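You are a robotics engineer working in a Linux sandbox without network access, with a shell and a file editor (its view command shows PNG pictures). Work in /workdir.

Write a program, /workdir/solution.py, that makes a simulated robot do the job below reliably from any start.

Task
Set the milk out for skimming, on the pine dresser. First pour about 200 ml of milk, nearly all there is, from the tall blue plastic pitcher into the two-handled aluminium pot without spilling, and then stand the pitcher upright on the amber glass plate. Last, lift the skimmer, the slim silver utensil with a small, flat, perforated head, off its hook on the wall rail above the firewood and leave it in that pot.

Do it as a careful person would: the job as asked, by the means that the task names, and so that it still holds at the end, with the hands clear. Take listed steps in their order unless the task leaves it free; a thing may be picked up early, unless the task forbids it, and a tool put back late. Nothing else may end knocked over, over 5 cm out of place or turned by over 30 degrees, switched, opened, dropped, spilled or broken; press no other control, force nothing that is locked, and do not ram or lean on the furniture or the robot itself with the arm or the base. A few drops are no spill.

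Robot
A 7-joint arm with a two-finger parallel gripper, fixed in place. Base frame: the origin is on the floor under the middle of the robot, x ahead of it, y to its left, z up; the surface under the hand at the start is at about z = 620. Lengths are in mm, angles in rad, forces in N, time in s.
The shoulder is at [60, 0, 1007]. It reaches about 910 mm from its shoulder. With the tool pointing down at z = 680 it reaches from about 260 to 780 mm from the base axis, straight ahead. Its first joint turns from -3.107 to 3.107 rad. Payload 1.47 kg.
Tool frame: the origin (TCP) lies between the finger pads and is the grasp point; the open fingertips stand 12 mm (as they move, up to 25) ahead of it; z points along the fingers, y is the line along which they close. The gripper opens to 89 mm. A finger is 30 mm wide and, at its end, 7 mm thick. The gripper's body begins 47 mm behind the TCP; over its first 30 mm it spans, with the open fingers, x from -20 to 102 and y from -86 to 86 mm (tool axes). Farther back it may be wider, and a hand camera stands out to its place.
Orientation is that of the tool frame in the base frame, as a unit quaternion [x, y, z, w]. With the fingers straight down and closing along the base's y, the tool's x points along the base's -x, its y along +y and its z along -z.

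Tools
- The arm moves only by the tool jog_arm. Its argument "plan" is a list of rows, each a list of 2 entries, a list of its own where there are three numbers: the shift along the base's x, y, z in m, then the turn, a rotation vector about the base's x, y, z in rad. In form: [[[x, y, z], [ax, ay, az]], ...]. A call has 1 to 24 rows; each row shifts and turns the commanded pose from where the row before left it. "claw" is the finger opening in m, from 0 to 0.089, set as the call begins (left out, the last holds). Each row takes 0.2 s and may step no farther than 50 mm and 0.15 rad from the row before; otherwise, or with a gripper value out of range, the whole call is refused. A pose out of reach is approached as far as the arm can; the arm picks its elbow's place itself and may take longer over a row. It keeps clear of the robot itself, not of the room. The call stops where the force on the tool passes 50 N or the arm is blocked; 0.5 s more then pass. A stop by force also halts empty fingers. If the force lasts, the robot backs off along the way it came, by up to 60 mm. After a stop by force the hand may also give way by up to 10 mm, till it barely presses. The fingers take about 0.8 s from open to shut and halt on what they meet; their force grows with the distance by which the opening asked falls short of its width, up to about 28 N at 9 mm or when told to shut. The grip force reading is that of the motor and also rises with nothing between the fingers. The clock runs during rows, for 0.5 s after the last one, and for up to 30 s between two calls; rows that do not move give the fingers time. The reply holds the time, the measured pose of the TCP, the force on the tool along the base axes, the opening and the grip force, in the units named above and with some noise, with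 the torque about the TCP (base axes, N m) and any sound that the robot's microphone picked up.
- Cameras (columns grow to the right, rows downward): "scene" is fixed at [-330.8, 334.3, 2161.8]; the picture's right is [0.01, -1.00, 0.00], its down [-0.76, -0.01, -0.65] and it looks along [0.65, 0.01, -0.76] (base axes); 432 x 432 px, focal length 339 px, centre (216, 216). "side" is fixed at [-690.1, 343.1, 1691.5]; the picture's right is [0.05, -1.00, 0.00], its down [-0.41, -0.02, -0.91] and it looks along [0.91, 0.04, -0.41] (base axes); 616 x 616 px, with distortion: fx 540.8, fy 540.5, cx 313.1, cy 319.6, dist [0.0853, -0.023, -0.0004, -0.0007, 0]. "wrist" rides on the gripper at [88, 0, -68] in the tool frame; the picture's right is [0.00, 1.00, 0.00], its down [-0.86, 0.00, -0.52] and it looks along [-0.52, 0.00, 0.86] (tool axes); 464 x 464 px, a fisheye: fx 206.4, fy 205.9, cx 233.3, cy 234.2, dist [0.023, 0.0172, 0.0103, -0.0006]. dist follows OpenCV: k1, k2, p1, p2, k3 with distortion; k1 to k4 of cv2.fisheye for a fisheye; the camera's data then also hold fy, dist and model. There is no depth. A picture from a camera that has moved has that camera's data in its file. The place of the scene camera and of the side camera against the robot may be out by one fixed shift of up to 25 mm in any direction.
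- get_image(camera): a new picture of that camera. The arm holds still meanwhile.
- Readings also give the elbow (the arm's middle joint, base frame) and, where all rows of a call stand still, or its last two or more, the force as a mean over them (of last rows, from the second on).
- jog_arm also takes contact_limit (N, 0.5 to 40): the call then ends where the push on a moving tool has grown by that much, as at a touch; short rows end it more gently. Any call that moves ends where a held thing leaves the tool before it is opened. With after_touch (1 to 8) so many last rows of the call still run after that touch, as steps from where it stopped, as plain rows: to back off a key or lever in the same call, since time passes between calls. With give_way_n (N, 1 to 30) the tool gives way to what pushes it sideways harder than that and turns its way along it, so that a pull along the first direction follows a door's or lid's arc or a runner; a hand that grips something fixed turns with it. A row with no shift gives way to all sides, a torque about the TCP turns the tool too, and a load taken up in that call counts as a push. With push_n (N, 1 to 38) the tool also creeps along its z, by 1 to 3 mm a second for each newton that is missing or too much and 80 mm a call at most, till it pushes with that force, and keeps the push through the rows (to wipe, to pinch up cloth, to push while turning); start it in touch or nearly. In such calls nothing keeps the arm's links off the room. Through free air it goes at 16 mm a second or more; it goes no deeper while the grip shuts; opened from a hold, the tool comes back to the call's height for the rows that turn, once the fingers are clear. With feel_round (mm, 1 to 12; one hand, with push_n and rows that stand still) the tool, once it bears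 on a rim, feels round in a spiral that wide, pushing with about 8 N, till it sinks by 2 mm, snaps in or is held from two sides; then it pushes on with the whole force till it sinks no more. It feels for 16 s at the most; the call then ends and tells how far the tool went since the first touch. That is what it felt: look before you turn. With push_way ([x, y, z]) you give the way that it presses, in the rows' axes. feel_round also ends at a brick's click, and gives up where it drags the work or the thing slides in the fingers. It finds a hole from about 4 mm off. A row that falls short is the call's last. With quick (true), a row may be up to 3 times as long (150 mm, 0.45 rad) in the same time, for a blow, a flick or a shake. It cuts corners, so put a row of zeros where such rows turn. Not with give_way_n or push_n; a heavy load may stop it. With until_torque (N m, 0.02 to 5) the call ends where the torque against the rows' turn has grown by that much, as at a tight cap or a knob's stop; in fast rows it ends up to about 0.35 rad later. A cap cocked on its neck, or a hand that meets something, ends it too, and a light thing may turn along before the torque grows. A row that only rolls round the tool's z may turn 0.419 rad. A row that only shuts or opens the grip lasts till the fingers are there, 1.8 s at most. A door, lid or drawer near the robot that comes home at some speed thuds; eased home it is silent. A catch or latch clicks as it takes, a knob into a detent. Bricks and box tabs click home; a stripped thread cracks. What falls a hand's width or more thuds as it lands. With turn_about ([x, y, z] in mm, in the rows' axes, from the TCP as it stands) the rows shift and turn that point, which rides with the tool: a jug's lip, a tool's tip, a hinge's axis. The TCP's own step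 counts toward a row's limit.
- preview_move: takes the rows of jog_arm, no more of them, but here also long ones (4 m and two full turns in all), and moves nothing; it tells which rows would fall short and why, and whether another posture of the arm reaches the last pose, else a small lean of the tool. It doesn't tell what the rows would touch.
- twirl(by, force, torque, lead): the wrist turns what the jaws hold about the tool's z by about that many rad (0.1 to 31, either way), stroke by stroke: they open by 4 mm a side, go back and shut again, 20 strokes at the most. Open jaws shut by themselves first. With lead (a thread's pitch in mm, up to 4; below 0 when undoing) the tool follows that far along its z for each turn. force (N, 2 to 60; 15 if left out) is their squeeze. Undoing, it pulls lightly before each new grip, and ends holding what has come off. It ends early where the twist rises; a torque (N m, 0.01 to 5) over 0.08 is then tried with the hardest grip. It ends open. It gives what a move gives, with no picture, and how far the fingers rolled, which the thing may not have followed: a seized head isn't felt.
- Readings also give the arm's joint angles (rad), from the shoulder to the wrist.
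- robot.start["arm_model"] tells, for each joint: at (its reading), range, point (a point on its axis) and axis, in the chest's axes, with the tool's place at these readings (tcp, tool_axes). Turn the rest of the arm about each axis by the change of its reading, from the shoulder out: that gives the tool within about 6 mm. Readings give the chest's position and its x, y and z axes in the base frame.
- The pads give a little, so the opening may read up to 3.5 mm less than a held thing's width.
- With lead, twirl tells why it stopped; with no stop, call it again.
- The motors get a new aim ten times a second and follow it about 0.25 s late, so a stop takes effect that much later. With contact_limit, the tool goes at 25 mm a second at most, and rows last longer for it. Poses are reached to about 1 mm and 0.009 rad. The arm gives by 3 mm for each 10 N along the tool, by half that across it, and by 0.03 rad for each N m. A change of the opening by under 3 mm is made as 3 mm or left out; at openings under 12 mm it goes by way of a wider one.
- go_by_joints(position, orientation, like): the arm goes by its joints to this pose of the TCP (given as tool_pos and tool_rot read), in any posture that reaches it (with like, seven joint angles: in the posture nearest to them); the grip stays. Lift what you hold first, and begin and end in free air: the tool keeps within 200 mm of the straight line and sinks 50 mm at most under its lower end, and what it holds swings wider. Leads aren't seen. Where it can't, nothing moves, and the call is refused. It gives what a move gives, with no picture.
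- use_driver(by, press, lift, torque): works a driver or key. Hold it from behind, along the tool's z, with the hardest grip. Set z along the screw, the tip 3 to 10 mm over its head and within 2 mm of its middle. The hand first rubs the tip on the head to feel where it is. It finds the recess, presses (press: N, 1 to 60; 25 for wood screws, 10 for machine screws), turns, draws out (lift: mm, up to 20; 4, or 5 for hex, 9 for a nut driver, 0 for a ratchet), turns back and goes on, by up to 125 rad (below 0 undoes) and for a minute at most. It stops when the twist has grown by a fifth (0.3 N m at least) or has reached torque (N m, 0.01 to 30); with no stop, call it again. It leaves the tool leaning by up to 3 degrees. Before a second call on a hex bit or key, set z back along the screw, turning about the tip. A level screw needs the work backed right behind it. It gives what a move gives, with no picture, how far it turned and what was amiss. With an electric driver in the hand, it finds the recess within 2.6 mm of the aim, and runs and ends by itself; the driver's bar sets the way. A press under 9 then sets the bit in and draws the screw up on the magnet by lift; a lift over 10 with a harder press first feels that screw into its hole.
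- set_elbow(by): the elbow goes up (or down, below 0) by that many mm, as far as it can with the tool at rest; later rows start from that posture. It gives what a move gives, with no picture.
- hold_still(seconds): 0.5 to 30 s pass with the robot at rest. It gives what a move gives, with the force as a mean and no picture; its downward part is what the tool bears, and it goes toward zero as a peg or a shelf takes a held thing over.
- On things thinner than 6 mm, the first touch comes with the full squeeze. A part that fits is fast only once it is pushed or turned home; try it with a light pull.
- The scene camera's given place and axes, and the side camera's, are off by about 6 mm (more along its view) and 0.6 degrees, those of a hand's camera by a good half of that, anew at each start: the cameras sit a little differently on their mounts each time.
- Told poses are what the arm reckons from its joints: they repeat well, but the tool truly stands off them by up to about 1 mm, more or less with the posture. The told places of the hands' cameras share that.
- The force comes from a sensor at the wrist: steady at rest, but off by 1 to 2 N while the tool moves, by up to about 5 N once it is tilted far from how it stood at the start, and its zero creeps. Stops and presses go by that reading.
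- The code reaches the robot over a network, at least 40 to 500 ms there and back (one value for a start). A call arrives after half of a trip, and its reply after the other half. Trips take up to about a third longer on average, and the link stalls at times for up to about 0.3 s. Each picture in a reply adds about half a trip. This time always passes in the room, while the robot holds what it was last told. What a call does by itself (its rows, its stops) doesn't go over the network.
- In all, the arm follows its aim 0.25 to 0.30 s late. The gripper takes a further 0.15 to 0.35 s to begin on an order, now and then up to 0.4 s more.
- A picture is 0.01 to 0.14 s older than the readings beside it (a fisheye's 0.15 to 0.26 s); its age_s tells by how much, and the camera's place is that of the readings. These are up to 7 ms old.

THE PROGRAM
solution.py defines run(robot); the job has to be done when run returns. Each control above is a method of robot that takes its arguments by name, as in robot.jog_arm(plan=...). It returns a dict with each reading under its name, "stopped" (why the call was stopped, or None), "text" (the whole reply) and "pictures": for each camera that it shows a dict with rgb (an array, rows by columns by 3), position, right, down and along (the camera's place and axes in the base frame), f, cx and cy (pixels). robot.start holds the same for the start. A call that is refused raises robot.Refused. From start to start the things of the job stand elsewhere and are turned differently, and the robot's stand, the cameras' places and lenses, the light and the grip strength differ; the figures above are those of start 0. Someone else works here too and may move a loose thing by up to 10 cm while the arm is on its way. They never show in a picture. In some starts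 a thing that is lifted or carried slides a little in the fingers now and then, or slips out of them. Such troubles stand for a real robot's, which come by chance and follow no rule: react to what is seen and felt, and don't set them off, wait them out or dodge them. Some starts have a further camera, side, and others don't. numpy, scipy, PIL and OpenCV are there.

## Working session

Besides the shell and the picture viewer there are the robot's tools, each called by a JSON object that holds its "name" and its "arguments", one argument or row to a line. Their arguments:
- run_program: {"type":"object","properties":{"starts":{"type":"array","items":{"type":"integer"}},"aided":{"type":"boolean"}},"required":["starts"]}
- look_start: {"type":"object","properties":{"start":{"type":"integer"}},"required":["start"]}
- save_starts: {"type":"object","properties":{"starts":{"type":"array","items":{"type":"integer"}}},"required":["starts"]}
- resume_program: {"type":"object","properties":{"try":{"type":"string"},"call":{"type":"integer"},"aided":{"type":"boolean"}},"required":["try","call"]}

Start 0 reads:
t: 0.0
tool_pos: [326.4, -1.8, 1229.6]
tool_rot: [-0.001, 1.0, 0.001, 0.0]
wrist_force: [0.0, 0.0, 0.0]
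ft_torque: [0.0, 0.0, 0.0]
gripper_width: 88.7
grasp_force: 0.2
joint angles: [0.935, -0.667, -0.461, 1.737, -0.305, 2.0, -2.712]
elbow: [-7.2, -130.0, 1266.0]
chest position: [-0.2, -0.1, 1006.9]
chest axes: [[1.0, 0.0, 0.0], [0.0, 1.0, 0.0], [0.0, 0.0, 1.0]]
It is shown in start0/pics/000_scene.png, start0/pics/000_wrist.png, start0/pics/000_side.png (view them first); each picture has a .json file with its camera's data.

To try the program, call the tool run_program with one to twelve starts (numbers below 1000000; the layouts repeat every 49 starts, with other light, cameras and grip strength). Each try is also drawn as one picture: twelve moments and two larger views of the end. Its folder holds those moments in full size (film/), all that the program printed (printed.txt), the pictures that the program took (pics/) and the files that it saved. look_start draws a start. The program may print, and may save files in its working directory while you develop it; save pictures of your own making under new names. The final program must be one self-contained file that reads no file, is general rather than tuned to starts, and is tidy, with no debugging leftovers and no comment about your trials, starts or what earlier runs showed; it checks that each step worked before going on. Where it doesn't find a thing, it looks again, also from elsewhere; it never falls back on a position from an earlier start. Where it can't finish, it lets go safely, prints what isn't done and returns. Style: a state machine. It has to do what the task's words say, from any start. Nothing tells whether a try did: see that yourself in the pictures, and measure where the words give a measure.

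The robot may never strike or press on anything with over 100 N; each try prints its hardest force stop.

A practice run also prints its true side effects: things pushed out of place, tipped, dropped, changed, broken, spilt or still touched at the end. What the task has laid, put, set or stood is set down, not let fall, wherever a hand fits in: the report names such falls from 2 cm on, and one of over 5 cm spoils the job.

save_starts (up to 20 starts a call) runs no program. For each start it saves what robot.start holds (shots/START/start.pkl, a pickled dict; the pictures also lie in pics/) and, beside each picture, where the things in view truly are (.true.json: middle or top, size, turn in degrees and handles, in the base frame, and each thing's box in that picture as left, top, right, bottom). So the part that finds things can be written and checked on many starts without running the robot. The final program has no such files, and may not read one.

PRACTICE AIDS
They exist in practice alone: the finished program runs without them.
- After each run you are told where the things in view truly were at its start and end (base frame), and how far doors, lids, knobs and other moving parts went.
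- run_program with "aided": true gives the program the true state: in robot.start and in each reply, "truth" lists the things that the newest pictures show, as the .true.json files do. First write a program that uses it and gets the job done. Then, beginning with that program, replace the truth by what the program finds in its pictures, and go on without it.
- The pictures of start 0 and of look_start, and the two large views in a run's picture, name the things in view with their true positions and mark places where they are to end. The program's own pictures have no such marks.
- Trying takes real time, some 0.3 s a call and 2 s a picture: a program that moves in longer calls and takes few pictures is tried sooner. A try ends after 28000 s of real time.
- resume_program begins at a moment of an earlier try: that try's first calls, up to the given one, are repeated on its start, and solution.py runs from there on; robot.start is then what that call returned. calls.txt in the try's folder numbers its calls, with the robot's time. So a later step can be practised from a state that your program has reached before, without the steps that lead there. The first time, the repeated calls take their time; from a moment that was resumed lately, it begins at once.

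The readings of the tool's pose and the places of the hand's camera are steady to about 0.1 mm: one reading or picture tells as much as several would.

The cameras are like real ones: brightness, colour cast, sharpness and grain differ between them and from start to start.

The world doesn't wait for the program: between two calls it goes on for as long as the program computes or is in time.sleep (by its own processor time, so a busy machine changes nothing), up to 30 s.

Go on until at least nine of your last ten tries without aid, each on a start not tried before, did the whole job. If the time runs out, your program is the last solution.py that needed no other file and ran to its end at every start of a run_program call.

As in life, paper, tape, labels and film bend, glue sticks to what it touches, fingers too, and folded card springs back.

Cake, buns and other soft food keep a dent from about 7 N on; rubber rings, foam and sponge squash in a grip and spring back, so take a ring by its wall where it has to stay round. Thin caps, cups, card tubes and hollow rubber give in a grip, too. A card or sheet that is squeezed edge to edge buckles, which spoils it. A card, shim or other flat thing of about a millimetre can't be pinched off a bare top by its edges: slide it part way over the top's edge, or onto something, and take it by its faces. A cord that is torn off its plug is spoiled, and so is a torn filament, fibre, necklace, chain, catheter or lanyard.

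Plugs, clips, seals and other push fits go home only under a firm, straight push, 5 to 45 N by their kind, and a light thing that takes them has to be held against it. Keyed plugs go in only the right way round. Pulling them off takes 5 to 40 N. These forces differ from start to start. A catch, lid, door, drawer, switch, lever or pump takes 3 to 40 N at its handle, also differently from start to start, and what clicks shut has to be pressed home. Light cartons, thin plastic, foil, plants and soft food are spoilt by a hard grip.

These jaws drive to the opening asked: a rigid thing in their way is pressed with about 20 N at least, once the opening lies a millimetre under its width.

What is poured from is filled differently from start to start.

```bash
cd /workdir; ls -laR . | head -50; cat start0/pics/*.json; nproc; free -g; python3 -c "import cv2, scipy, numpy; print(cv2.__version__, scipy.__version__, numpy.__version__)"; pip list 2>/dev/null
```

```text
.:
total 16
drwxr-xr-x  4 agent agent 4096 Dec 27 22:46 .
drwxr-xr-x 22 root  root  4096 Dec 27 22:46 ..
drwxr-xr-x  2 agent agent 4096 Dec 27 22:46 pics
drwxr-xr-x  3 agent agent 4096 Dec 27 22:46 start0

./pics:
total 8
drwxr-xr-x 2 agent agent 4096 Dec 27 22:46 .
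drwxr-xr-x 4 agent agent 4096 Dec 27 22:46 ..

./start0:
total 12
drwxr-xr-x 3 agent agent 4096 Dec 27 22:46 .
drwxr-xr-x 4 agent agent 4096 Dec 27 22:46 ..
drwxr-xr-x 2 agent agent 4096 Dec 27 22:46 pics

./start0/pics:
total 1088
drwxr-xr-x 2 agent agent   4096 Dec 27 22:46 .
drwxr-xr-x 3 agent agent   4096 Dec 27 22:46 ..
-rw-r--r-- 1 agent agent    189 Jan  1  1970 000_scene.json
-rw-r--r-- 1 agent agent 309757 Jan  1  1970 000_scene.png
-rw-r--r-- 1 agent agent    275 Jan  1  1970 000_side.json
-rw-r--r-- 1 agent agent 502466 Jan  1  1970 000_side.png
-rw-r--r-- 1 agent agent    267 Jan  1  1970 000_wrist.json
-rw-r--r-- 1 agent agent 276442 Jan  1  1970 000_wrist.png
{"position": [-330.8, 334.3, 2161.8], "right": [0.0079, -1.0, 0.0], "down": [-0.759, -0.006, -0.651], "along": [0.651, 0.0052, -0.759], "f": 338.9, "cx": 216.0, "cy": 216.0, "age_s": 0.051}{"position": [-690.1, 343.1, 1691.5], "right": [0.0485, -0.9988, 0.0], "down": [-0.4053, -0.0197, -0.914], "along": [0.9129, 0.0443, -0.4057], "f": 540.8, "cx": 313.1, "cy": 319.6, "fy": 540.5, "dist": [0.0853, -0.023, -0.0004, -0.0007, 0], "model": "radial", "age_s": 0.078}{"position": [238.9, -2.9, 1297.3], "right": [-0.001, 1.0, 0.0024], "down": [0.8559, -0.0004, 0.5172], "along": [0.5172, 0.0026, -0.8559], "f": 206.4, "cx": 233.3, "cy": 234.2, "fy": 205.9, "dist": [0.023, 0.0172, 0.0103, -0.0006], "model": "fisheye", "age_s": 0.191}2
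               total        used        free      shared  buff/cache   available
Mem:               3           0           3           0           0           3
Swap:              0           0           0
4.12.0 1.16.1 2.3.5
```

View /workdir/start0/pics/000_scene.png

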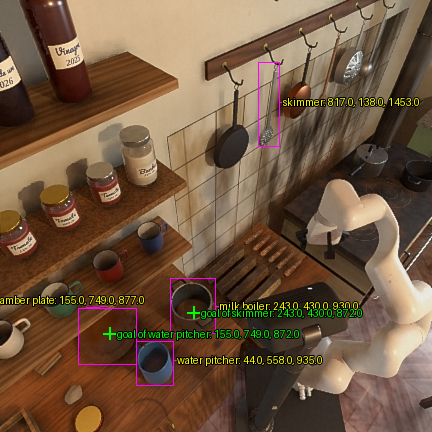

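View /workdir/start0/pics/000_wrist.png

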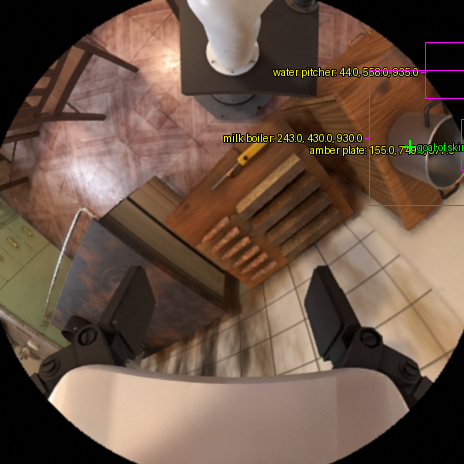

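View /workdir/start0/pics/000_side.png

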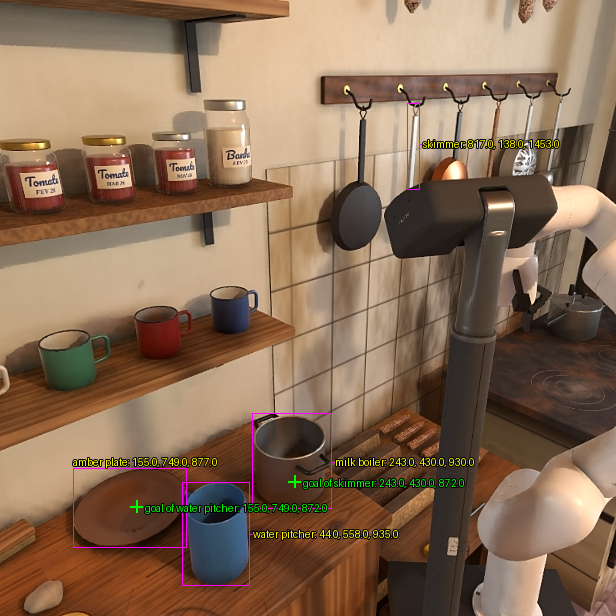

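{"name": "save_starts", "arguments": {
  "starts": [0,1,2,3,4,5,6,7,8,9,10,11,12,13,14,15,16,17,18,19]
}}

```text
shots/0: start.pkl, pics/000_scene.true.json, pics/000_wrist.true.json, pics/000_side.true.json
shots/1: start.pkl, pics/000_scene.true.json, pics/000_wrist.true.json, pics/000_side.true.json
shots/2: start.pkl, pics/000_scene.true.json, pics/000_wrist.true.json, pics/000_side.true.json
shots/3: start.pkl, pics/000_scene.true.json, pics/000_wrist.true.json, pics/000_side.true.json
shots/4: start.pkl, pics/000_scene.true.json, pics/000_wrist.true.json, pics/000_side.true.json
shots/5: start.pkl, pics/000_scene.true.json, pics/000_wrist.true.json, pics/000_side.true.json
shots/6: start.pkl, pics/000_scene.true.json, pics/000_wrist.true.json, pics/000_side.true.json
shots/7: start.pkl, pics/000_scene.true.json, pics/000_wrist.true.json, pics/000_side.true.json
shots/8: start.pkl, pics/000_scene.true.json, pics/000_wrist.true.json, pics/000_side.true.json
shots/9: start.pkl, pics/000_scene.true.json, pics/000_wrist.true.json, pics/000_side.true.json
shots/10: start.pkl, pics/000_scene.true.json, pics/000_wrist.true.json, pics/000_side.true.json
shots/11: start.pkl, pics/000_scene.true.json, pics/000_wrist.true.json, pics/000_side.true.json
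shots/12: start.pkl, pics/000_scene.true.json, pics/000_wrist.true.json, pics/000_side.true.json
shots/13: start.pkl, pics/000_scene.true.json, pics/000_wrist.true.json, pics/000_side.true.json
shots/14: start.pkl, pics/000_scene.true.json, pics/000_wrist.true.json, pics/000_side.true.json
shots/15: start.pkl, pics/000_scene.true.json, pics/000_wrist.true.json, pics/000_side.true.json
shots/16: start.pkl, pics/000_scene.true.json, pics/000_wrist.true.json, pics/000_side.true.json
shots/17: start.pkl, pics/000_scene.true.json, pics/000_wrist.true.json, pics/000_side.true.json
shots/18: start.pkl, pics/000_scene.true.json, pics/000_wrist.true.json, pics/000_side.true.json
shots/19: start.pkl, pics/000_scene.true.json, pics/000_wrist.true.json, pics/000_side.true.json
```

{"name": "save_starts", "arguments": {
  "starts": [20,21,22,23,24,25,26,27,28,29,30,31,32,33,34,35,36,37,38,39]
}}

```text
shots/20: start.pkl, pics/000_scene.true.json, pics/000_wrist.true.json, pics/000_side.true.json
shots/21: start.pkl, pics/000_scene.true.json, pics/000_wrist.true.json, pics/000_side.true.json
shots/22: start.pkl, pics/000_scene.true.json, pics/000_wrist.true.json, pics/000_side.true.json
shots/23: start.pkl, pics/000_scene.true.json, pics/000_wrist.true.json, pics/000_side.true.json
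shots/24: start.pkl, pics/000_scene.true.json, pics/000_wrist.true.json, pics/000_side.true.json
shots/25: start.pkl, pics/000_scene.true.json, pics/000_wrist.true.json, pics/000_side.true.json
shots/26: start.pkl, pics/000_scene.true.json, pics/000_wrist.true.json, pics/000_side.true.json
shots/27: start.pkl, pics/000_scene.true.json, pics/000_wrist.true.json, pics/000_side.true.json
shots/28: start.pkl, pics/000_scene.true.json, pics/000_wrist.true.json, pics/000_side.true.json
shots/29: start.pkl, pics/000_scene.true.json, pics/000_wrist.true.json, pics/000_side.true.json
shots/30: start.pkl, pics/000_scene.true.json, pics/000_wrist.true.json, pics/000_side.true.json
shots/31: start.pkl, pics/000_scene.true.json, pics/000_wrist.true.json, pics/000_side.true.json
shots/32: start.pkl, pics/000_scene.true.json, pics/000_wrist.true.json, pics/000_side.true.json
shots/33: start.pkl, pics/000_scene.true.json, pics/000_wrist.true.json, pics/000_side.true.json
shots/34: start.pkl, pics/000_scene.true.json, pics/000_wrist.true.json, pics/000_side.true.json
shots/35: start.pkl, pics/000_scene.true.json, pics/000_wrist.true.json, pics/000_side.true.json
shots/36: start.pkl, pics/000_scene.true.json, pics/000_wrist.true.json, pics/000_side.true.json
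shots/37: start.pkl, pics/000_scene.true.json, pics/000_wrist.true.json, pics/000_side.true.json
shots/38: start.pkl, pics/000_scene.true.json, pics/000_wrist.true.json, pics/000_side.true.json
shots/39: start.pkl, pics/000_scene.true.json, pics/000_wrist.true.json, pics/000_side.true.json
```

```bash
cd /workdir; ls shots/0 shots/0/pics; cat shots/0/pics/*.true.json; python3 -c "
import pickle
d=pickle.load(open('shots/0/start.pkl','rb'))
for k,v in d.items():
    if k!='pictures': print(k, repr(v))
for k,v in d['pictures'].items(): print(k, {a:(b if a!='rgb' else b.shape) for a,b in v.items()})
"; python3 -V; python3 -c "import torch" ; python3 -c "import sklearn"; python3 -c "import matplotlib"; python3 -c "import numba"; which gcc g++ cc
```

```text
shots/0:
pics
start.pkl

shots/0/pics:
000_scene.json
000_scene.png
000_scene.true.json
000_side.json
000_side.png
000_side.true.json
000_wrist.json
000_wrist.png
000_wrist.true.json
{"time_s": 0.0, "things": [{"name": "water pitcher", "centre": [44.0, 558.0, 935.0], "size": [139.0, 100.0, 140.0], "yaw": 56.0, "tilt": 0, "foot_top_z": [865.0, 1005.0], "box": [136, 341, 173, 385]}, {"name": "milk boiler", "centre": [243.0, 430.0, 930.0], "size": [231.0, 150.0, 130.0], "yaw": 38.0, "tilt": 0, "foot_top_z": [865.0, 995.0], "box": [170, 278, 215, 333]}, {"name": "amber plate", "centre": [155.0, 749.0, 877.0], "size": [216.0, 205.0, 25.0], "yaw": 135.0, "tilt": 0, "foot_top_z": [865.0, 890.0], "box": [78, 308, 136, 364]}, {"name": "skimmer", "centre": [817.0, 138.0, 1453.0], "size": [90.0, 13.0, 352.0], "yaw": -45.0, "tilt": 0, "foot_top_z": [1277.0, 1629.0], "box": [258, 62, 279, 146]}]}{"time_s": 0.0, "things": [{"name": "water pitcher", "centre": [44.0, 558.0, 935.0], "size": [139.0, 100.0, 140.0], "yaw": 56.0, "tilt": 0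, "foot_top_z": [865.0, 1005.0], "box": [182, 482, 249, 585]}, {"name": "milk boiler", "centre": [243.0, 430.0, 930.0], "size": [231.0, 150.0, 130.0], "yaw": 38.0, "tilt": 0, "foot_top_z": [865.0, 995.0], "box": [252, 413, 331, 508]}, {"name": "amber plate", "centre": [155.0, 749.0, 877.0], "size": [216.0, 205.0, 25.0], "yaw": 135.0, "tilt": 0, "foot_top_z": [865.0, 890.0], "box": [73, 468, 186, 547]}, {"name": "skimmer", "centre": [817.0, 138.0, 1453.0], "size": [90.0, 13.0, 352.0], "yaw": -45.0, "tilt": 0, "foot_top_z": [1277.0, 1629.0], "box": [407, 103, 419, 189]}]}{"time_s": 0.0, "things": [{"name": "water pitcher", "centre": [44.0, 558.0, 935.0], "size": [139.0, 100.0, 140.0], "yaw": 56.0, "tilt": 0, "foot_top_z": [865.0, 1005.0], "box": [425, 42, 464, 98]}, {"name": "milk boiler", "centre": [243.0, 430.0, 930.0], "size": [231.0, 150.0, 130.0], "yaw": 38.0, "tilt": 0, "foot_top_z": [865.0, 995.0], "box": [369, 70, 484, 205]}, {"name": "amber plate", "centre": [155.0, 749.0, 877.0], "size": [216.0, 205.0, 25.0], "yaw": 135.0, "tilt": 0, "foot_top_z": [865.0, 890.0], "box": [461, 119, 481, 170]}, {"name": "skimmer", "centre": [817.0, 138.0, 1453.0], "size": [90.0, 13.0, 352.0], "yaw": -45.0, "tilt": 0, "foot_top_z": [1277.0, 1629.0]}]}stopped None
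text 't: 0.0\ntool_pos: [326.4, -1.8, 1229.6]\ntool_rot: [-0.001, 1.0, 0.001, 0.0]\nwrist_force: [0.0, 0.0, 0.0]\nft_torque: [0.0, 0.0, 0.0]\ngripper_width: 88.7\ngrasp_force: 0.2\njoint angles: [0.935, -0.667, -0.461, 1.737, -0.305, 2.0, -2.712]\nelbow: [-7.2, -130.0, 1266.0]\nchest position: [-0.2, -0.1, 1006.9]\nchest axes: [[1.0, 0.0, 0.0], [0.0, 1.0, 0.0], [0.0, 0.0, 1.0]]'
t 0.0
tool_pos [326.4, -1.8, 1229.6]
tool_rot [-0.001, 1.0, 0.001, 0.0]
wrist_force [0.0, 0.0, 0.0]
ft_torque [0.0, 0.0, 0.0]
gripper_width 88.7
grasp_force 0.2
joint angles [0.935, -0.667, -0.461, 1.737, -0.305, 2.0, -2.712]
elbow [-7.2, -130.0, 1266.0]
chest position [-0.2, -0.1, 1006.9]
chest axes [[1.0, 0.0, 0.0], [0.0, 1.0, 0.0], [0.0, 0.0, 1.0]]
arm_model {'at': [0.93497, -0.66724, -0.46164, 1.73608, -0.30543, 2.00085, -2.71207], 'range': [[-3.05433, 3.05433], [-2.02458, 2.05949], [-3.05433, 3.05433], [-0.05236, 3.15905], [-3.05433, 3.05433], [-1.65806, 3.10669], [-3.05433, 3.05433]], 'point': [[60.0, 0.0, 0.0], [60.0, 0.0, 0.0], [-47.7, -145.9, 230.2], [-6.9, -130.1, 259.3], [257.7, -34.4, 469.3], [257.7, -34.4, 469.3], [326.7, -2.3, 372.3]], 'axis': [[0.0, 0.0, 1.0], [-0.8046, 0.5938, 0.0], [-0.3674, -0.4979, 0.7856], [-0.5127, 0.8132, 0.2756], [0.8259, 0.3793, 0.4173], [-0.4184, 0.9083, 0.0025], [-0.0007, 0.0024, -1.0]], 'slides': [False, False, False, False, False, False, False], 'tcp': [326.6, -2.0, 222.5], 'tool_axes': [[-1.0, -0.0021, 0.0007], [-0.0021, 1.0, 0.0024], [-0.0007, 0.0024, -1.0]]}
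scene {'position': array([-330.8,  334.3, 2161.8]), 'right': array([ 0.0079, -1.    ,  0.    ]), 'down': array([-0.759, -0.006, -0.651]), 'along': array([ 0.651 ,  0.0052, -0.759 ]), 'f': 338.9, 'cx': 216.0, 'cy': 216.0, 'age_s': 0.051, 'rgb': (432, 432, 3)}
wrist {'position': array([ 238.9,   -2.9, 1297.3]), 'right': array([-0.001 ,  1.    ,  0.0024]), 'down': array([ 8.559e-01, -4.000e-04,  5.172e-01]), 'along': array([ 0.5172,  0.0026, -0.8559]), 'f': 206.4, 'cx': 233.3, 'cy': 234.2, 'fy': 205.9, 'dist': array([ 0.023 ,  0.0172,  0.0103, -0.0006]), 'model': 'fisheye', 'age_s': 0.191, 'rgb': (464, 464, 3)}
side {'position': array([-690.1,  343.1, 1691.5]), 'right': array([ 0.0485, -0.9988,  0.    ]), 'down': array([-0.4053, -0.0197, -0.914 ]), 'along': array([ 0.9129,  0.0443, -0.4057]), 'f': 540.8, 'cx': 313.1, 'cy': 319.6, 'fy': 540.5, 'dist': array([ 0.0853, -0.023 , -0.0004, -0.0007,  0.    ]), 'model': 'radial', 'age_s': 0.078, 'rgb': (616, 616, 3)}
Python 3.13.15Traceback (most recent call last):
  File "<string>", line 1, in <module>
    import torch
ModuleNotFoundError: No module named 'torch'
Traceback (most recent call last):
  File "<string>", line 1, in <module>
    import sklearn
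ModuleNotFoundError: No module named 'sklearn'
Traceback (most recent call last):
  File "<string>", line 1, in <module>
    import matplotlib
ModuleNotFoundError: No module named 'matplotlib'
Traceback (most recent call last):
  File "<string>", line 1, in <module>
    import numba
ModuleNotFoundError: No module named 'numba'
which: no gcc in (/usr/local/sbin:/usr/local/bin:/usr/sbin:/usr/bin:/sbin:/bin)
which: no g++ in (/usr/local/sbin:/usr/local/bin:/usr/sbin:/usr/bin:/sbin:/bin)
which: no cc in (/usr/local/sbin:/usr/local/bin:/usr/sbin:/usr/bin:/sbin:/bin)
```

{"name": "save_starts", "arguments": {
  "starts": [40,41,42,43,44,45,46,47,48,49,50,51,52,53,54,55,56,57,58,59]
}}

```text
shots/40: start.pkl, pics/000_scene.true.json, pics/000_wrist.true.json, pics/000_side.true.json
shots/41: start.pkl, pics/000_scene.true.json, pics/000_wrist.true.json, pics/000_side.true.json
shots/42: start.pkl, pics/000_scene.true.json, pics/000_wrist.true.json, pics/000_side.true.json
shots/43: start.pkl, pics/000_scene.true.json, pics/000_wrist.true.json, pics/000_side.true.json
shots/44: start.pkl, pics/000_scene.true.json, pics/000_wrist.true.json, pics/000_side.true.json
shots/45: start.pkl, pics/000_scene.true.json, pics/000_wrist.true.json, pics/000_side.true.json
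shots/46: start.pkl, pics/000_scene.true.json, pics/000_wrist.true.json, pics/000_side.true.json
shots/47: start.pkl, pics/000_scene.true.json, pics/000_wrist.true.json, pics/000_side.true.json
shots/48: start.pkl, pics/000_scene.true.json, pics/000_wrist.true.json, pics/000_side.true.json
shots/49: start.pkl, pics/000_scene.true.json, pics/000_wrist.true.json, pics/000_side.true.json
shots/50: start.pkl, pics/000_scene.true.json, pics/000_wrist.true.json, pics/000_side.true.json
shots/51: start.pkl, pics/000_scene.true.json, pics/000_wrist.true.json, pics/000_side.true.json
shots/52: start.pkl, pics/000_scene.true.json, pics/000_wrist.true.json, pics/000_side.true.json
shots/53: start.pkl, pics/000_scene.true.json, pics/000_wrist.true.json, pics/000_side.true.json
shots/54: start.pkl, pics/000_scene.true.json, pics/000_wrist.true.json, pics/000_side.true.json
shots/55: start.pkl, pics/000_scene.true.json, pics/000_wrist.true.json, pics/000_side.true.json
shots/56: start.pkl, pics/000_scene.true.json, pics/000_wrist.true.json, pics/000_side.true.json
shots/57: start.pkl, pics/000_scene.true.json, pics/000_wrist.true.json, pics/000_side.true.json
shots/58: start.pkl, pics/000_scene.true.json, pics/000_wrist.true.json, pics/000_side.true.json
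shots/59: start.pkl, pics/000_scene.true.json, pics/000_wrist.true.json, pics/000_side.true.json
```

```bash
cd /workdir; cat > tab.py <<'E'
import pickle,json,glob,os,numpy as np
for s in sorted(int(x) for x in os.listdir('shots')):
    d=pickle.load(open(f'shots/{s}/start.pkl','rb'))
    T={}
    for f in glob.glob(f'shots/{s}/pics/*.true.json'):
        for t in json.load(open(f))['things']: T[t['name']]=t
    print(s, ''.join(k[1] for k in d['pictures']), d['tool_pos'], d['chest position'][2], ' | '.join(f"{n[:5]} {[int(x) for x in t['centre']]} {[int(x) for x in t['size']]} {int(t['yaw'])}" for n,t in sorted(T.items())))
E
python3 tab.py
```

```text
0 cri [326.4, -1.8, 1229.6] 1006.9 amber [155, 749, 877] [216, 205, 25] 135 | milk  [243, 430, 930] [231, 150, 130] 38 | skimm [817, 138, 1453] [90, 13, 352] -45 | water [44, 558, 935] [139, 100, 140] 56
1 cri [327.1, 10.7, 1229.8] 1007.0 amber [628, 590, 877] [216, 205, 25] -83 | ename [644, 283, 1239] [115, 77, 78] -90 | iron  [676, -130, 1454] [180, 31, 350] -90 | milk  [434, 321, 930] [231, 150, 130] 47 | skimm [676, -330, 1453] [90, 13, 352] -90 | water [416, 640, 935] [139, 100, 140] -10
2 cri [326.2, -23.9, 1229.7] 1006.9 amber [649, 531, 877] [216, 205, 25] 98 | milk  [548, 252, 930] [231, 150, 130] 58 | skimm [726, -380, 1453] [90, 13, 352] -90 | water [399, 608, 935] [139, 100, 140] -179
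3 cri [326.9, 15.1, 1229.4] 1006.9 amber [585, 597, 877] [216, 205, 25] 85 | ename [644, 283, 1239] [115, 77, 78] -90 | iron  [676, -130, 1454] [180, 31, 350] -90 | milk  [492, 356, 930] [231, 150, 130] -173 | skimm [676, -330, 1453] [90, 13, 352] -90 | water [336, 616, 935] [139, 100, 140] -4
4 cri [325.4, -31.1, 1229.4] 1007.2 amber [568, 489, 877] [216, 205, 25] 85 | ename [644, 233, 1239] [115, 77, 78] -90 | iron  [676, -180, 1454] [180, 31, 350] -90 | milk  [509, 217, 930] [231, 150, 130] -151 | skimm [676, -380, 1453] [90, 13, 352] -90 | water [356, 500, 935] [139, 100, 140] -84
5 cri [326.0, 22.0, 1229.6] 1006.9 amber [607, 592, 877] [216, 205, 25] -174 | iron  [726, -80, 1454] [180, 31, 350] -90 | milk  [415, 372, 930] [231, 150, 130] -7 | skimm [726, -280, 1453] [90, 13, 352] -90 | water [382, 633, 935] [139, 100, 140] 132
6 cri [327.5, 0.2, 1229.8] 1006.9 amber [622, 601, 877] [216, 205, 25] 89 | ename [644, 283, 1239] [115, 77, 78] -90 | iron  [676, -130, 1454] [180, 31, 350] -90 | milk  [457, 279, 930] [231, 150, 130] -180 | skimm [676, -330, 1453] [90, 13, 352] -90 | water [353, 582, 935] [139, 100, 140] -162
7 cri [326.7, 11.1, 1229.4] 1007.0 amber [595, 594, 877] [216, 205, 25] -87 | ename [644, 283, 1239] [115, 77, 78] -90 | iron  [676, -130, 1454] [180, 31, 350] -90 | milk  [397, 282, 930] [231, 150, 130] 52 | skimm [676, -330, 1453] [90, 13, 352] -90 | water [324, 598, 935] [139, 100, 140] 14
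8 cri [312.2, 87.1, 1229.2] 1007.1 amber [600, 505, 877] [216, 205, 25] 90 | ename [644, 348, 1239] [115, 77, 78] -91 | milk  [508, 174, 930] [231, 150, 130] -15 | skimm [676, -430, 1453] [90, 13, 352] -90 | water [379, 482, 935] [139, 100, 140] -120
9 cri [325.9, -25.1, 1229.3] 1007.1 amber [600, 471, 877] [216, 205, 25] 166 | ename [644, 233, 1239] [115, 77, 78] -90 | iron  [676, -180, 1454] [180, 31, 350] -90 | milk  [372, 214, 930] [231, 150, 130] -94 | skimm [676, -380, 1453] [90, 13, 352] -90 | water [395, 505, 935] [139, 100, 140] -95
10 cri [313.5, 83.5, 1229.3] 1007.0 amber [600, 418, 877] [216, 205, 25] 90 | ename [644, 348, 1239] [115, 77, 78] -91 | milk  [393, 209, 930] [231, 150, 130] 6 | skimm [676, -430, 1453] [90, 13, 352] -90 | water [353, 404, 935] [139, 100, 140] 108
11 cri [430.2, -53.6, 1229.5] 1007.1 amber [554, 470, 877] [216, 205, 25] 90 | ename [644, 183, 1239] [115, 77, 78] -90 | iron  [676, -230, 1454] [180, 31, 350] -90 | milk  [463, 179, 930] [231, 150, 130] 169 | skimm [676, -430, 1453] [90, 13, 352] -90 | water [343, 524, 935] [139, 100, 140] -152
12 cri [327.3, -2.3, 1229.2] 1007.0 amber [158, 714, 877] [216, 205, 25] -135 | milk  [229, 407, 930] [231, 150, 130] 135 | skimm [817, 138, 1453] [90, 13, 352] -45 | water [-20, 522, 935] [139, 100, 140] 121
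13 cri [425.1, 80.1, 1228.3] 1007.0 amber [853, -47, 877] [216, 205, 25] 45 | ename [772, -138, 1239] [115, 77, 78] -136 | milk  [604, -124, 930] [231, 150, 130] 132 | skimm [244, -711, 1453] [90, 13, 352] -135 | water [661, 136, 935] [139, 100, 140] -50
14 cri [420.5, 98.4, 1229.3] 1006.9 amber [637, 449, 877] [216, 205, 25] -8 | ename [644, 348, 1239] [115, 77, 78] -91 | iron  [676, -230, 1454] [180, 31, 350] -90 | milk  [506, 157, 930] [231, 150, 130] -165 | prese [643, 293, 1550] [74, 74, 100] -96 | skimm [676, -430, 1453] [90, 13, 352] -90 | water [328, 379, 935] [139, 100, 140] -90
15 cri [327.1, 0.9, 1229.2] 1006.8 amber [600, 597, 877] [216, 205, 25] 90 | ename [644, 283, 1239] [115, 77, 78] -90 | iron  [676, -130, 1454] [180, 31, 350] -90 | milk  [472, 280, 930] [231, 150, 130] 82 | skimm [676, -330, 1453] [90, 13, 352] -90 | water [373, 614, 935] [139, 100, 140] 106
16 cri [313.6, 85.2, 1229.5] 1007.0 amber [620, 470, 877] [216, 205, 25] 90 | ename [644, 348, 1239] [115, 77, 78] -91 | milk  [360, 168, 930] [231, 150, 130] 15 | skimm [676, -430, 1453] [90, 13, 352] -90 | water [325, 409, 935] [139, 100, 140] 9
17 cri [327.5, 6.9, 1229.4] 1007.1 amber [153, 747, 877] [216, 205, 25] 135 | milk  [215, 371, 930] [231, 150, 130] 25 | skimm [817, 138, 1453] [90, 13, 352] -45 | water [-11, 651, 935] [139, 100, 140] -53
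18 cri [324.4, -32.2, 1229.5] 1006.9 amber [600, 467, 877] [216, 205, 25] 86 | ename [644, 183, 1239] [115, 77, 78] -90 | iron  [676, -230, 1454] [180, 31, 350] -90 | milk  [404, 209, 930] [231, 150, 130] 144 | skimm [676, -430, 1453] [90, 13, 352] -90 | water [334, 488, 935] [139, 100, 140] -44
19 cri [326.9, -4.9, 1229.5] 1007.1 amber [595, 539, 877] [216, 205, 25] -100 | ename [644, 283, 1239] [115, 77, 78] -90 | iron  [676, -130, 1454] [180, 31, 350] -90 | milk  [470, 290, 930] [231, 150, 130] 177 | skimm [676, -330, 1453] [90, 13, 352] -90 | water [356, 553, 935] [139, 100, 140] 32
20 cri [426.0, 76.8, 1229.4] 1006.9 amber [855, -49, 877] [216, 205, 25] 45 | ename [772, -138, 1239] [115, 77, 78] -136 | milk  [545, -95, 930] [231, 150, 130] -28 | skimm [244, -711, 1453] [90, 13, 352] -135 | water [680, 84, 935] [139, 100, 140] 168
21 cri [326.5, -21.7, 1229.7] 1007.2 amber [634, 450, 877] [216, 205, 25] -27 | ename [644, 233, 1239] [115, 77, 78] -90 | iron  [676, -180, 1454] [180, 31, 350] -90 | milk  [346, 235, 930] [231, 150, 130] 70 | skimm [676, -380, 1453] [90, 13, 352] -90 | water [354, 523, 935] [139, 100, 140] 56
22 cri [326.9, -11.9, 1229.0] 1006.9 amber [822, 86, 877] [216, 205, 25] 140 | ename [726, -114, 1239] [115, 77, 78] -135 | milk  [522, 47, 930] [231, 150, 130] -36 | skimm [315, -570, 1453] [90, 13, 352] -135 | water [698, 259, 935] [139, 100, 140] -131
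23 cri [421.4, 94.9, 1229.4] 1007.0 amber [643, 441, 877] [216, 205, 25] -100 | ename [644, 348, 1239] [115, 77, 78] -91 | iron  [676, -230, 1454] [180, 31, 350] -90 | milk  [422, 155, 930] [231, 150, 130] -172 | prese [643, 293, 1550] [74, 74, 100] -96 | skimm [676, -430, 1453] [90, 13, 352] -90 | water [381, 360, 935] [139, 100, 140] 130
24 cri [422.0, 94.4, 1229.6] 1007.1 amber [861, -36, 877] [216, 205, 25] 144 | ename [772, -138, 1239] [115, 77, 78] -136 | milk  [565, -56, 930] [231, 150, 130] -43 | skimm [244, -711, 1453] [90, 13, 352] -135 | water [643, 127, 935] [139, 100, 140] -160
25 cri [326.4, -18.9, 1229.7] 1007.0 amber [634, 450, 877] [216, 205, 25] 85 | ename [644, 183, 1239] [115, 77, 78] -90 | iron  [676, -230, 1454] [180, 31, 350] -90 | milk  [389, 287, 930] [231, 150, 130] -82 | skimm [676, -430, 1453] [90, 13, 352] -90 | water [399, 532, 935] [139, 100, 140] -27
26 cri [424.4, 84.8, 1229.1] 1007.0 amber [802, 4, 877] [216, 205, 25] 45 | ename [772, -138, 1239] [115, 77, 78] -136 | milk  [523, -110, 930] [231, 150, 130] -157 | skimm [244, -711, 1453] [90, 13, 352] -135 | water [670, 167, 935] [139, 100, 140] 19
27 cri [327.1, -6.1, 1229.6] 1007.0 amber [141, 663, 877] [216, 205, 25] 155 | milk  [173, 374, 930] [231, 150, 130] 45 | skimm [817, 138, 1453] [90, 13, 352] -45 | water [36, 437, 935] [139, 100, 140] -135
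28 cri [423.1, 90.2, 1229.4] 1006.9 amber [790, -87, 877] [216, 205, 25] -55 | ename [772, -138, 1239] [115, 77, 78] -136 | milk  [525, -41, 930] [231, 150, 130] 43 | skimm [244, -711, 1453] [90, 13, 352] -135 | water [670, 148, 935] [139, 100, 140] -40
29 cri [324.8, -27.7, 1229.4] 1006.9 amber [567, 520, 877] [216, 205, 25] 90 | ename [644, 233, 1239] [115, 77, 78] -90 | iron  [676, -180, 1454] [180, 31, 350] -90 | milk  [525, 253, 930] [231, 150, 130] -140 | skimm [676, -380, 1453] [90, 13, 352] -90 | water [387, 485, 935] [139, 100, 140] 87
30 cri [429.1, -60.1, 1229.4] 1007.0 amber [633, 470, 877] [216, 205, 25] 90 | ename [644, 183, 1239] [115, 77, 78] -90 | iron  [676, -230, 1454] [180, 31, 350] -90 | milk  [416, 200, 930] [231, 150, 130] 81 | skimm [676, -430, 1453] [90, 13, 352] -90 | water [350, 445, 935] [139, 100, 140] 165
31 cri [426.2, 75.9, 1229.5] 1006.9 amber [829, -34, 877] [216, 205, 25] 32 | ename [772, -138, 1239] [115, 77, 78] -136 | milk  [475, -89, 930] [231, 150, 130] -70 | skimm [244, -711, 1453] [90, 13, 352] -135 | water [631, 126, 935] [139, 100, 140] 134
32 cri [313.8, 82.6, 1229.6] 1007.0 amber [616, 477, 877] [216, 205, 25] 156 | ename [644, 348, 1239] [115, 77, 78] -91 | milk  [432, 179, 930] [231, 150, 130] -34 | skimm [676, -430, 1453] [90, 13, 352] -90 | water [377, 416, 935] [139, 100, 140] 0
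33 cri [326.0, -25.4, 1229.5] 1007.0 amber [604, 502, 877] [216, 205, 25] 175 | ename [644, 183, 1239] [115, 77, 78] -90 | iron  [676, -230, 1454] [180, 31, 350] -90 | milk  [365, 213, 930] [231, 150, 130] 75 | skimm [676, -430, 1453] [90, 13, 352] -90 | water [332, 519, 935] [139, 100, 140] 57
34 cri [420.0, 99.7, 1229.5] 1007.2 amber [795, -102, 877] [216, 205, 25] -62 | ename [772, -138, 1239] [115, 77, 78] -136 | milk  [511, -6, 930] [231, 150, 130] -161 | skimm [244, -711, 1453] [90, 13, 352] -135 | water [682, 196, 935] [139, 100, 140] 107
35 cri [327.5, -5.8, 1229.5] 1007.1 amber [145, 699, 877] [216, 205, 25] 63 | milk  [209, 366, 930] [231, 150, 130] 67 | skimm [817, 138, 1453] [90, 13, 352] -45 | water [-2, 489, 935] [139, 100, 140] -133
36 cri [426.7, 74.6, 1229.3] 1007.1 amber [812, -30, 877] [216, 205, 25] -45 | ename [620, -291, 1239] [115, 77, 78] -135 | milk  [440, -88, 930] [231, 150, 130] -54 | skimm [209, -747, 1453] [90, 13, 352] -135 | water [639, 167, 935] [139, 100, 140] -29
37 cri [429.5, 58.3, 1229.2] 1007.0 amber [805, -57, 877] [216, 205, 25] -54 | ename [772, -138, 1239] [115, 77, 78] -136 | milk  [541, -162, 930] [231, 150, 130] 132 | skimm [244, -711, 1453] [90, 13, 352] -135 | water [627, 103, 935] [139, 100, 140] 177
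38 cri [327.1, 9.9, 1229.8] 1007.0 amber [574, 543, 877] [216, 205, 25] -176 | ename [644, 283, 1239] [115, 77, 78] -90 | iron  [676, -130, 1454] [180, 31, 350] -90 | milk  [397, 331, 930] [231, 150, 130] 4 | skimm [676, -330, 1453] [90, 13, 352] -90 | water [347, 554, 935] [139, 100, 140] -176
39 cri [430.2, 53.5, 1229.6] 1007.0 amber [817, -31, 877] [216, 205, 25] 45 | ename [856, -57, 1239] [115, 77, 78] -135 | milk  [530, -197, 930] [231, 150, 130] -13 | skimm [209, -747, 1453] [90, 13, 352] -135 | water [666, 133, 935] [139, 100, 140] -64
40 cri [315.2, 78.6, 1229.3] 1007.0 amber [598, 433, 877] [216, 205, 25] 174 | ename [644, 348, 1239] [115, 77, 78] -91 | milk  [469, 170, 930] [231, 150, 130] 6 | skimm [676, -430, 1453] [90, 13, 352] -90 | water [374, 449, 935] [139, 100, 140] -147
41 cri [326.8, 10.8, 1229.7] 1007.0 amber [622, 603, 877] [216, 205, 25] 169 | ename [644, 283, 1239] [115, 77, 78] -90 | iron  [676, -130, 1454] [180, 31, 350] -90 | milk  [380, 280, 930] [231, 150, 130] 97 | skimm [676, -330, 1453] [90, 13, 352] -90 | water [367, 629, 935] [139, 100, 140] 104
42 cri [429.3, -59.2, 1229.5] 1007.0 amber [632, 465, 877] [216, 205, 25] 177 | ename [644, 183, 1239] [115, 77, 78] -90 | iron  [676, -230, 1454] [180, 31, 350] -90 | milk  [357, 189, 930] [231, 150, 130] 1 | skimm [676, -430, 1453] [90, 13, 352] -90 | water [321, 404, 935] [139, 100, 140] -71
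43 cri [430.5, -52.0, 1229.4] 1006.9 amber [639, 470, 877] [216, 205, 25] 90 | ename [644, 183, 1239] [115, 77, 78] -90 | iron  [676, -230, 1454] [180, 31, 350] -90 | milk  [376, 202, 930] [231, 150, 130] 29 | skimm [676, -430, 1453] [90, 13, 352] -90 | water [329, 445, 935] [139, 100, 140] -63
44 cri [315.6, 76.9, 1229.2] 1007.0 amber [600, 424, 877] [216, 205, 25] 90 | ename [644, 348, 1239] [115, 77, 78] -91 | milk  [407, 153, 930] [231, 150, 130] 168 | skimm [676, -430, 1453] [90, 13, 352] -90 | water [348, 439, 935] [139, 100, 140] 62
45 cri [312.4, 86.5, 1229.6] 1007.1 amber [636, 488, 877] [216, 205, 25] 103 | ename [644, 348, 1239] [115, 77, 78] -91 | milk  [520, 195, 930] [231, 150, 130] 142 | skimm [676, -430, 1453] [90, 13, 352] -90 | water [337, 470, 935] [139, 100, 140] -145
46 cri [426.0, 78.6, 1229.4] 1006.8 amber [805, -18, 877] [216, 205, 25] -138 | ename [772, -138, 1239] [115, 77, 78] -136 | milk  [569, -117, 930] [231, 150, 130] -58 | skimm [244, -711, 1453] [90, 13, 352] -135 | water [668, 136, 935] [139, 100, 140] 91
47 cri [428.9, 61.7, 1229.2] 1006.9 amber [801, -47, 877] [216, 205, 25] 45 | ename [772, -138, 1239] [115, 77, 78] -136 | milk  [518, -118, 930] [231, 150, 130] 45 | skimm [244, -711, 1453] [90, 13, 352] -135 | water [647, 58, 935] [139, 100, 140] 49
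48 cri [327.5, 3.1, 1229.0] 1007.0 amber [120, 756, 877] [216, 205, 25] 122 | milk  [214, 395, 930] [231, 150, 130] 136 | skimm [817, 138, 1453] [90, 13, 352] -45 | water [19, 517, 935] [139, 100, 140] -119
49 cri [327.7, -1.6, 1228.8] 1006.9 amber [155, 749, 877] [216, 205, 25] 135 | milk  [243, 430, 930] [231, 150, 130] 38 | skimm [817, 138, 1453] [90, 13, 352] -45 | water [44, 558, 935] [139, 100, 140] 56
50 cri [326.9, 11.2, 1230.0] 1007.0 amber [628, 590, 877] [216, 205, 25] -83 | ename [644, 283, 1239] [115, 77, 78] -90 | iron  [676, -130, 1454] [180, 31, 350] -90 | milk  [434, 321, 930] [231, 150, 130] 47 | skimm [676, -330, 1453] [90, 13, 352] -90 | water [416, 640, 935] [139, 100, 140] -10
51 cri [326.2, -23.1, 1229.7] 1007.0 amber [649, 531, 877] [216, 205, 25] 98 | milk  [548, 252, 930] [231, 150, 130] 58 | skimm [726, -380, 1453] [90, 13, 352] -90 | water [399, 608, 935] [139, 100, 140] -179
52 cri [327.0, 15.0, 1229.5] 1006.9 amber [585, 597, 877] [216, 205, 25] 85 | ename [644, 283, 1239] [115, 77, 78] -90 | iron  [676, -130, 1454] [180, 31, 350] -90 | milk  [492, 356, 930] [231, 150, 130] -173 | skimm [676, -330, 1453] [90, 13, 352] -90 | water [336, 616, 935] [139, 100, 140] -4
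53 cri [325.4, -31.1, 1229.6] 1007.0 amber [568, 489, 877] [216, 205, 25] 85 | ename [644, 233, 1239] [115, 77, 78] -90 | iron  [676, -180, 1454] [180, 31, 350] -90 | milk  [509, 217, 930] [231, 150, 130] -151 | skimm [676, -380, 1453] [90, 13, 352] -90 | water [356, 500, 935] [139, 100, 140] -84
54 cri [326.7, 21.8, 1230.0] 1006.9 amber [607, 592, 877] [216, 205, 25] -174 | iron  [726, -80, 1454] [180, 31, 350] -90 | milk  [415, 372, 930] [231, 150, 130] -7 | skimm [726, -280, 1453] [90, 13, 352] -90 | water [382, 633, 935] [139, 100, 140] 132
55 cri [327.2, 0.7, 1229.2] 1007.0 amber [622, 601, 877] [216, 205, 25] 89 | ename [644, 283, 1239] [115, 77, 78] -90 | iron  [676, -130, 1454] [180, 31, 350] -90 | milk  [457, 279, 930] [231, 150, 130] -180 | skimm [676, -330, 1453] [90, 13, 352] -90 | water [353, 582, 935] [139, 100, 140] -162
56 cri [326.6, 11.0, 1230.3] 1007.0 amber [595, 594, 877] [216, 205, 25] -87 | ename [644, 283, 1239] [115, 77, 78] -90 | iron  [676, -130, 1454] [180, 31, 350] -90 | milk  [397, 282, 930] [231, 150, 130] 52 | skimm [676, -330, 1453] [90, 13, 352] -90 | water [324, 598, 935] [139, 100, 140] 14
57 cri [312.6, 87.0, 1229.8] 1007.0 amber [600, 505, 877] [216, 205, 25] 90 | ename [644, 348, 1239] [115, 77, 78] -91 | milk  [508, 174, 930] [231, 150, 130] -15 | skimm [676, -430, 1453] [90, 13, 352] -90 | water [379, 482, 935] [139, 100, 140] -120
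58 cri [325.7, -25.1, 1229.8] 1007.0 amber [600, 471, 877] [216, 205, 25] 166 | ename [644, 233, 1239] [115, 77, 78] -90 | iron  [676, -180, 1454] [180, 31, 350] -90 | milk  [372, 214, 930] [231, 150, 130] -94 | skimm [676, -380, 1453] [90, 13, 352] -90 | water [395, 505, 935] [139, 100, 140] -95
59 cri [313.9, 84.0, 1229.4] 1007.1 amber [600, 418, 877] [216, 205, 25] 90 | ename [644, 348, 1239] [115, 77, 78] -91 | milk  [393, 209, 930] [231, 150, 130] 6 | skimm [676, -430, 1453] [90, 13, 352] -90 | water [353, 404, 935] [139, 100, 140] 108
```

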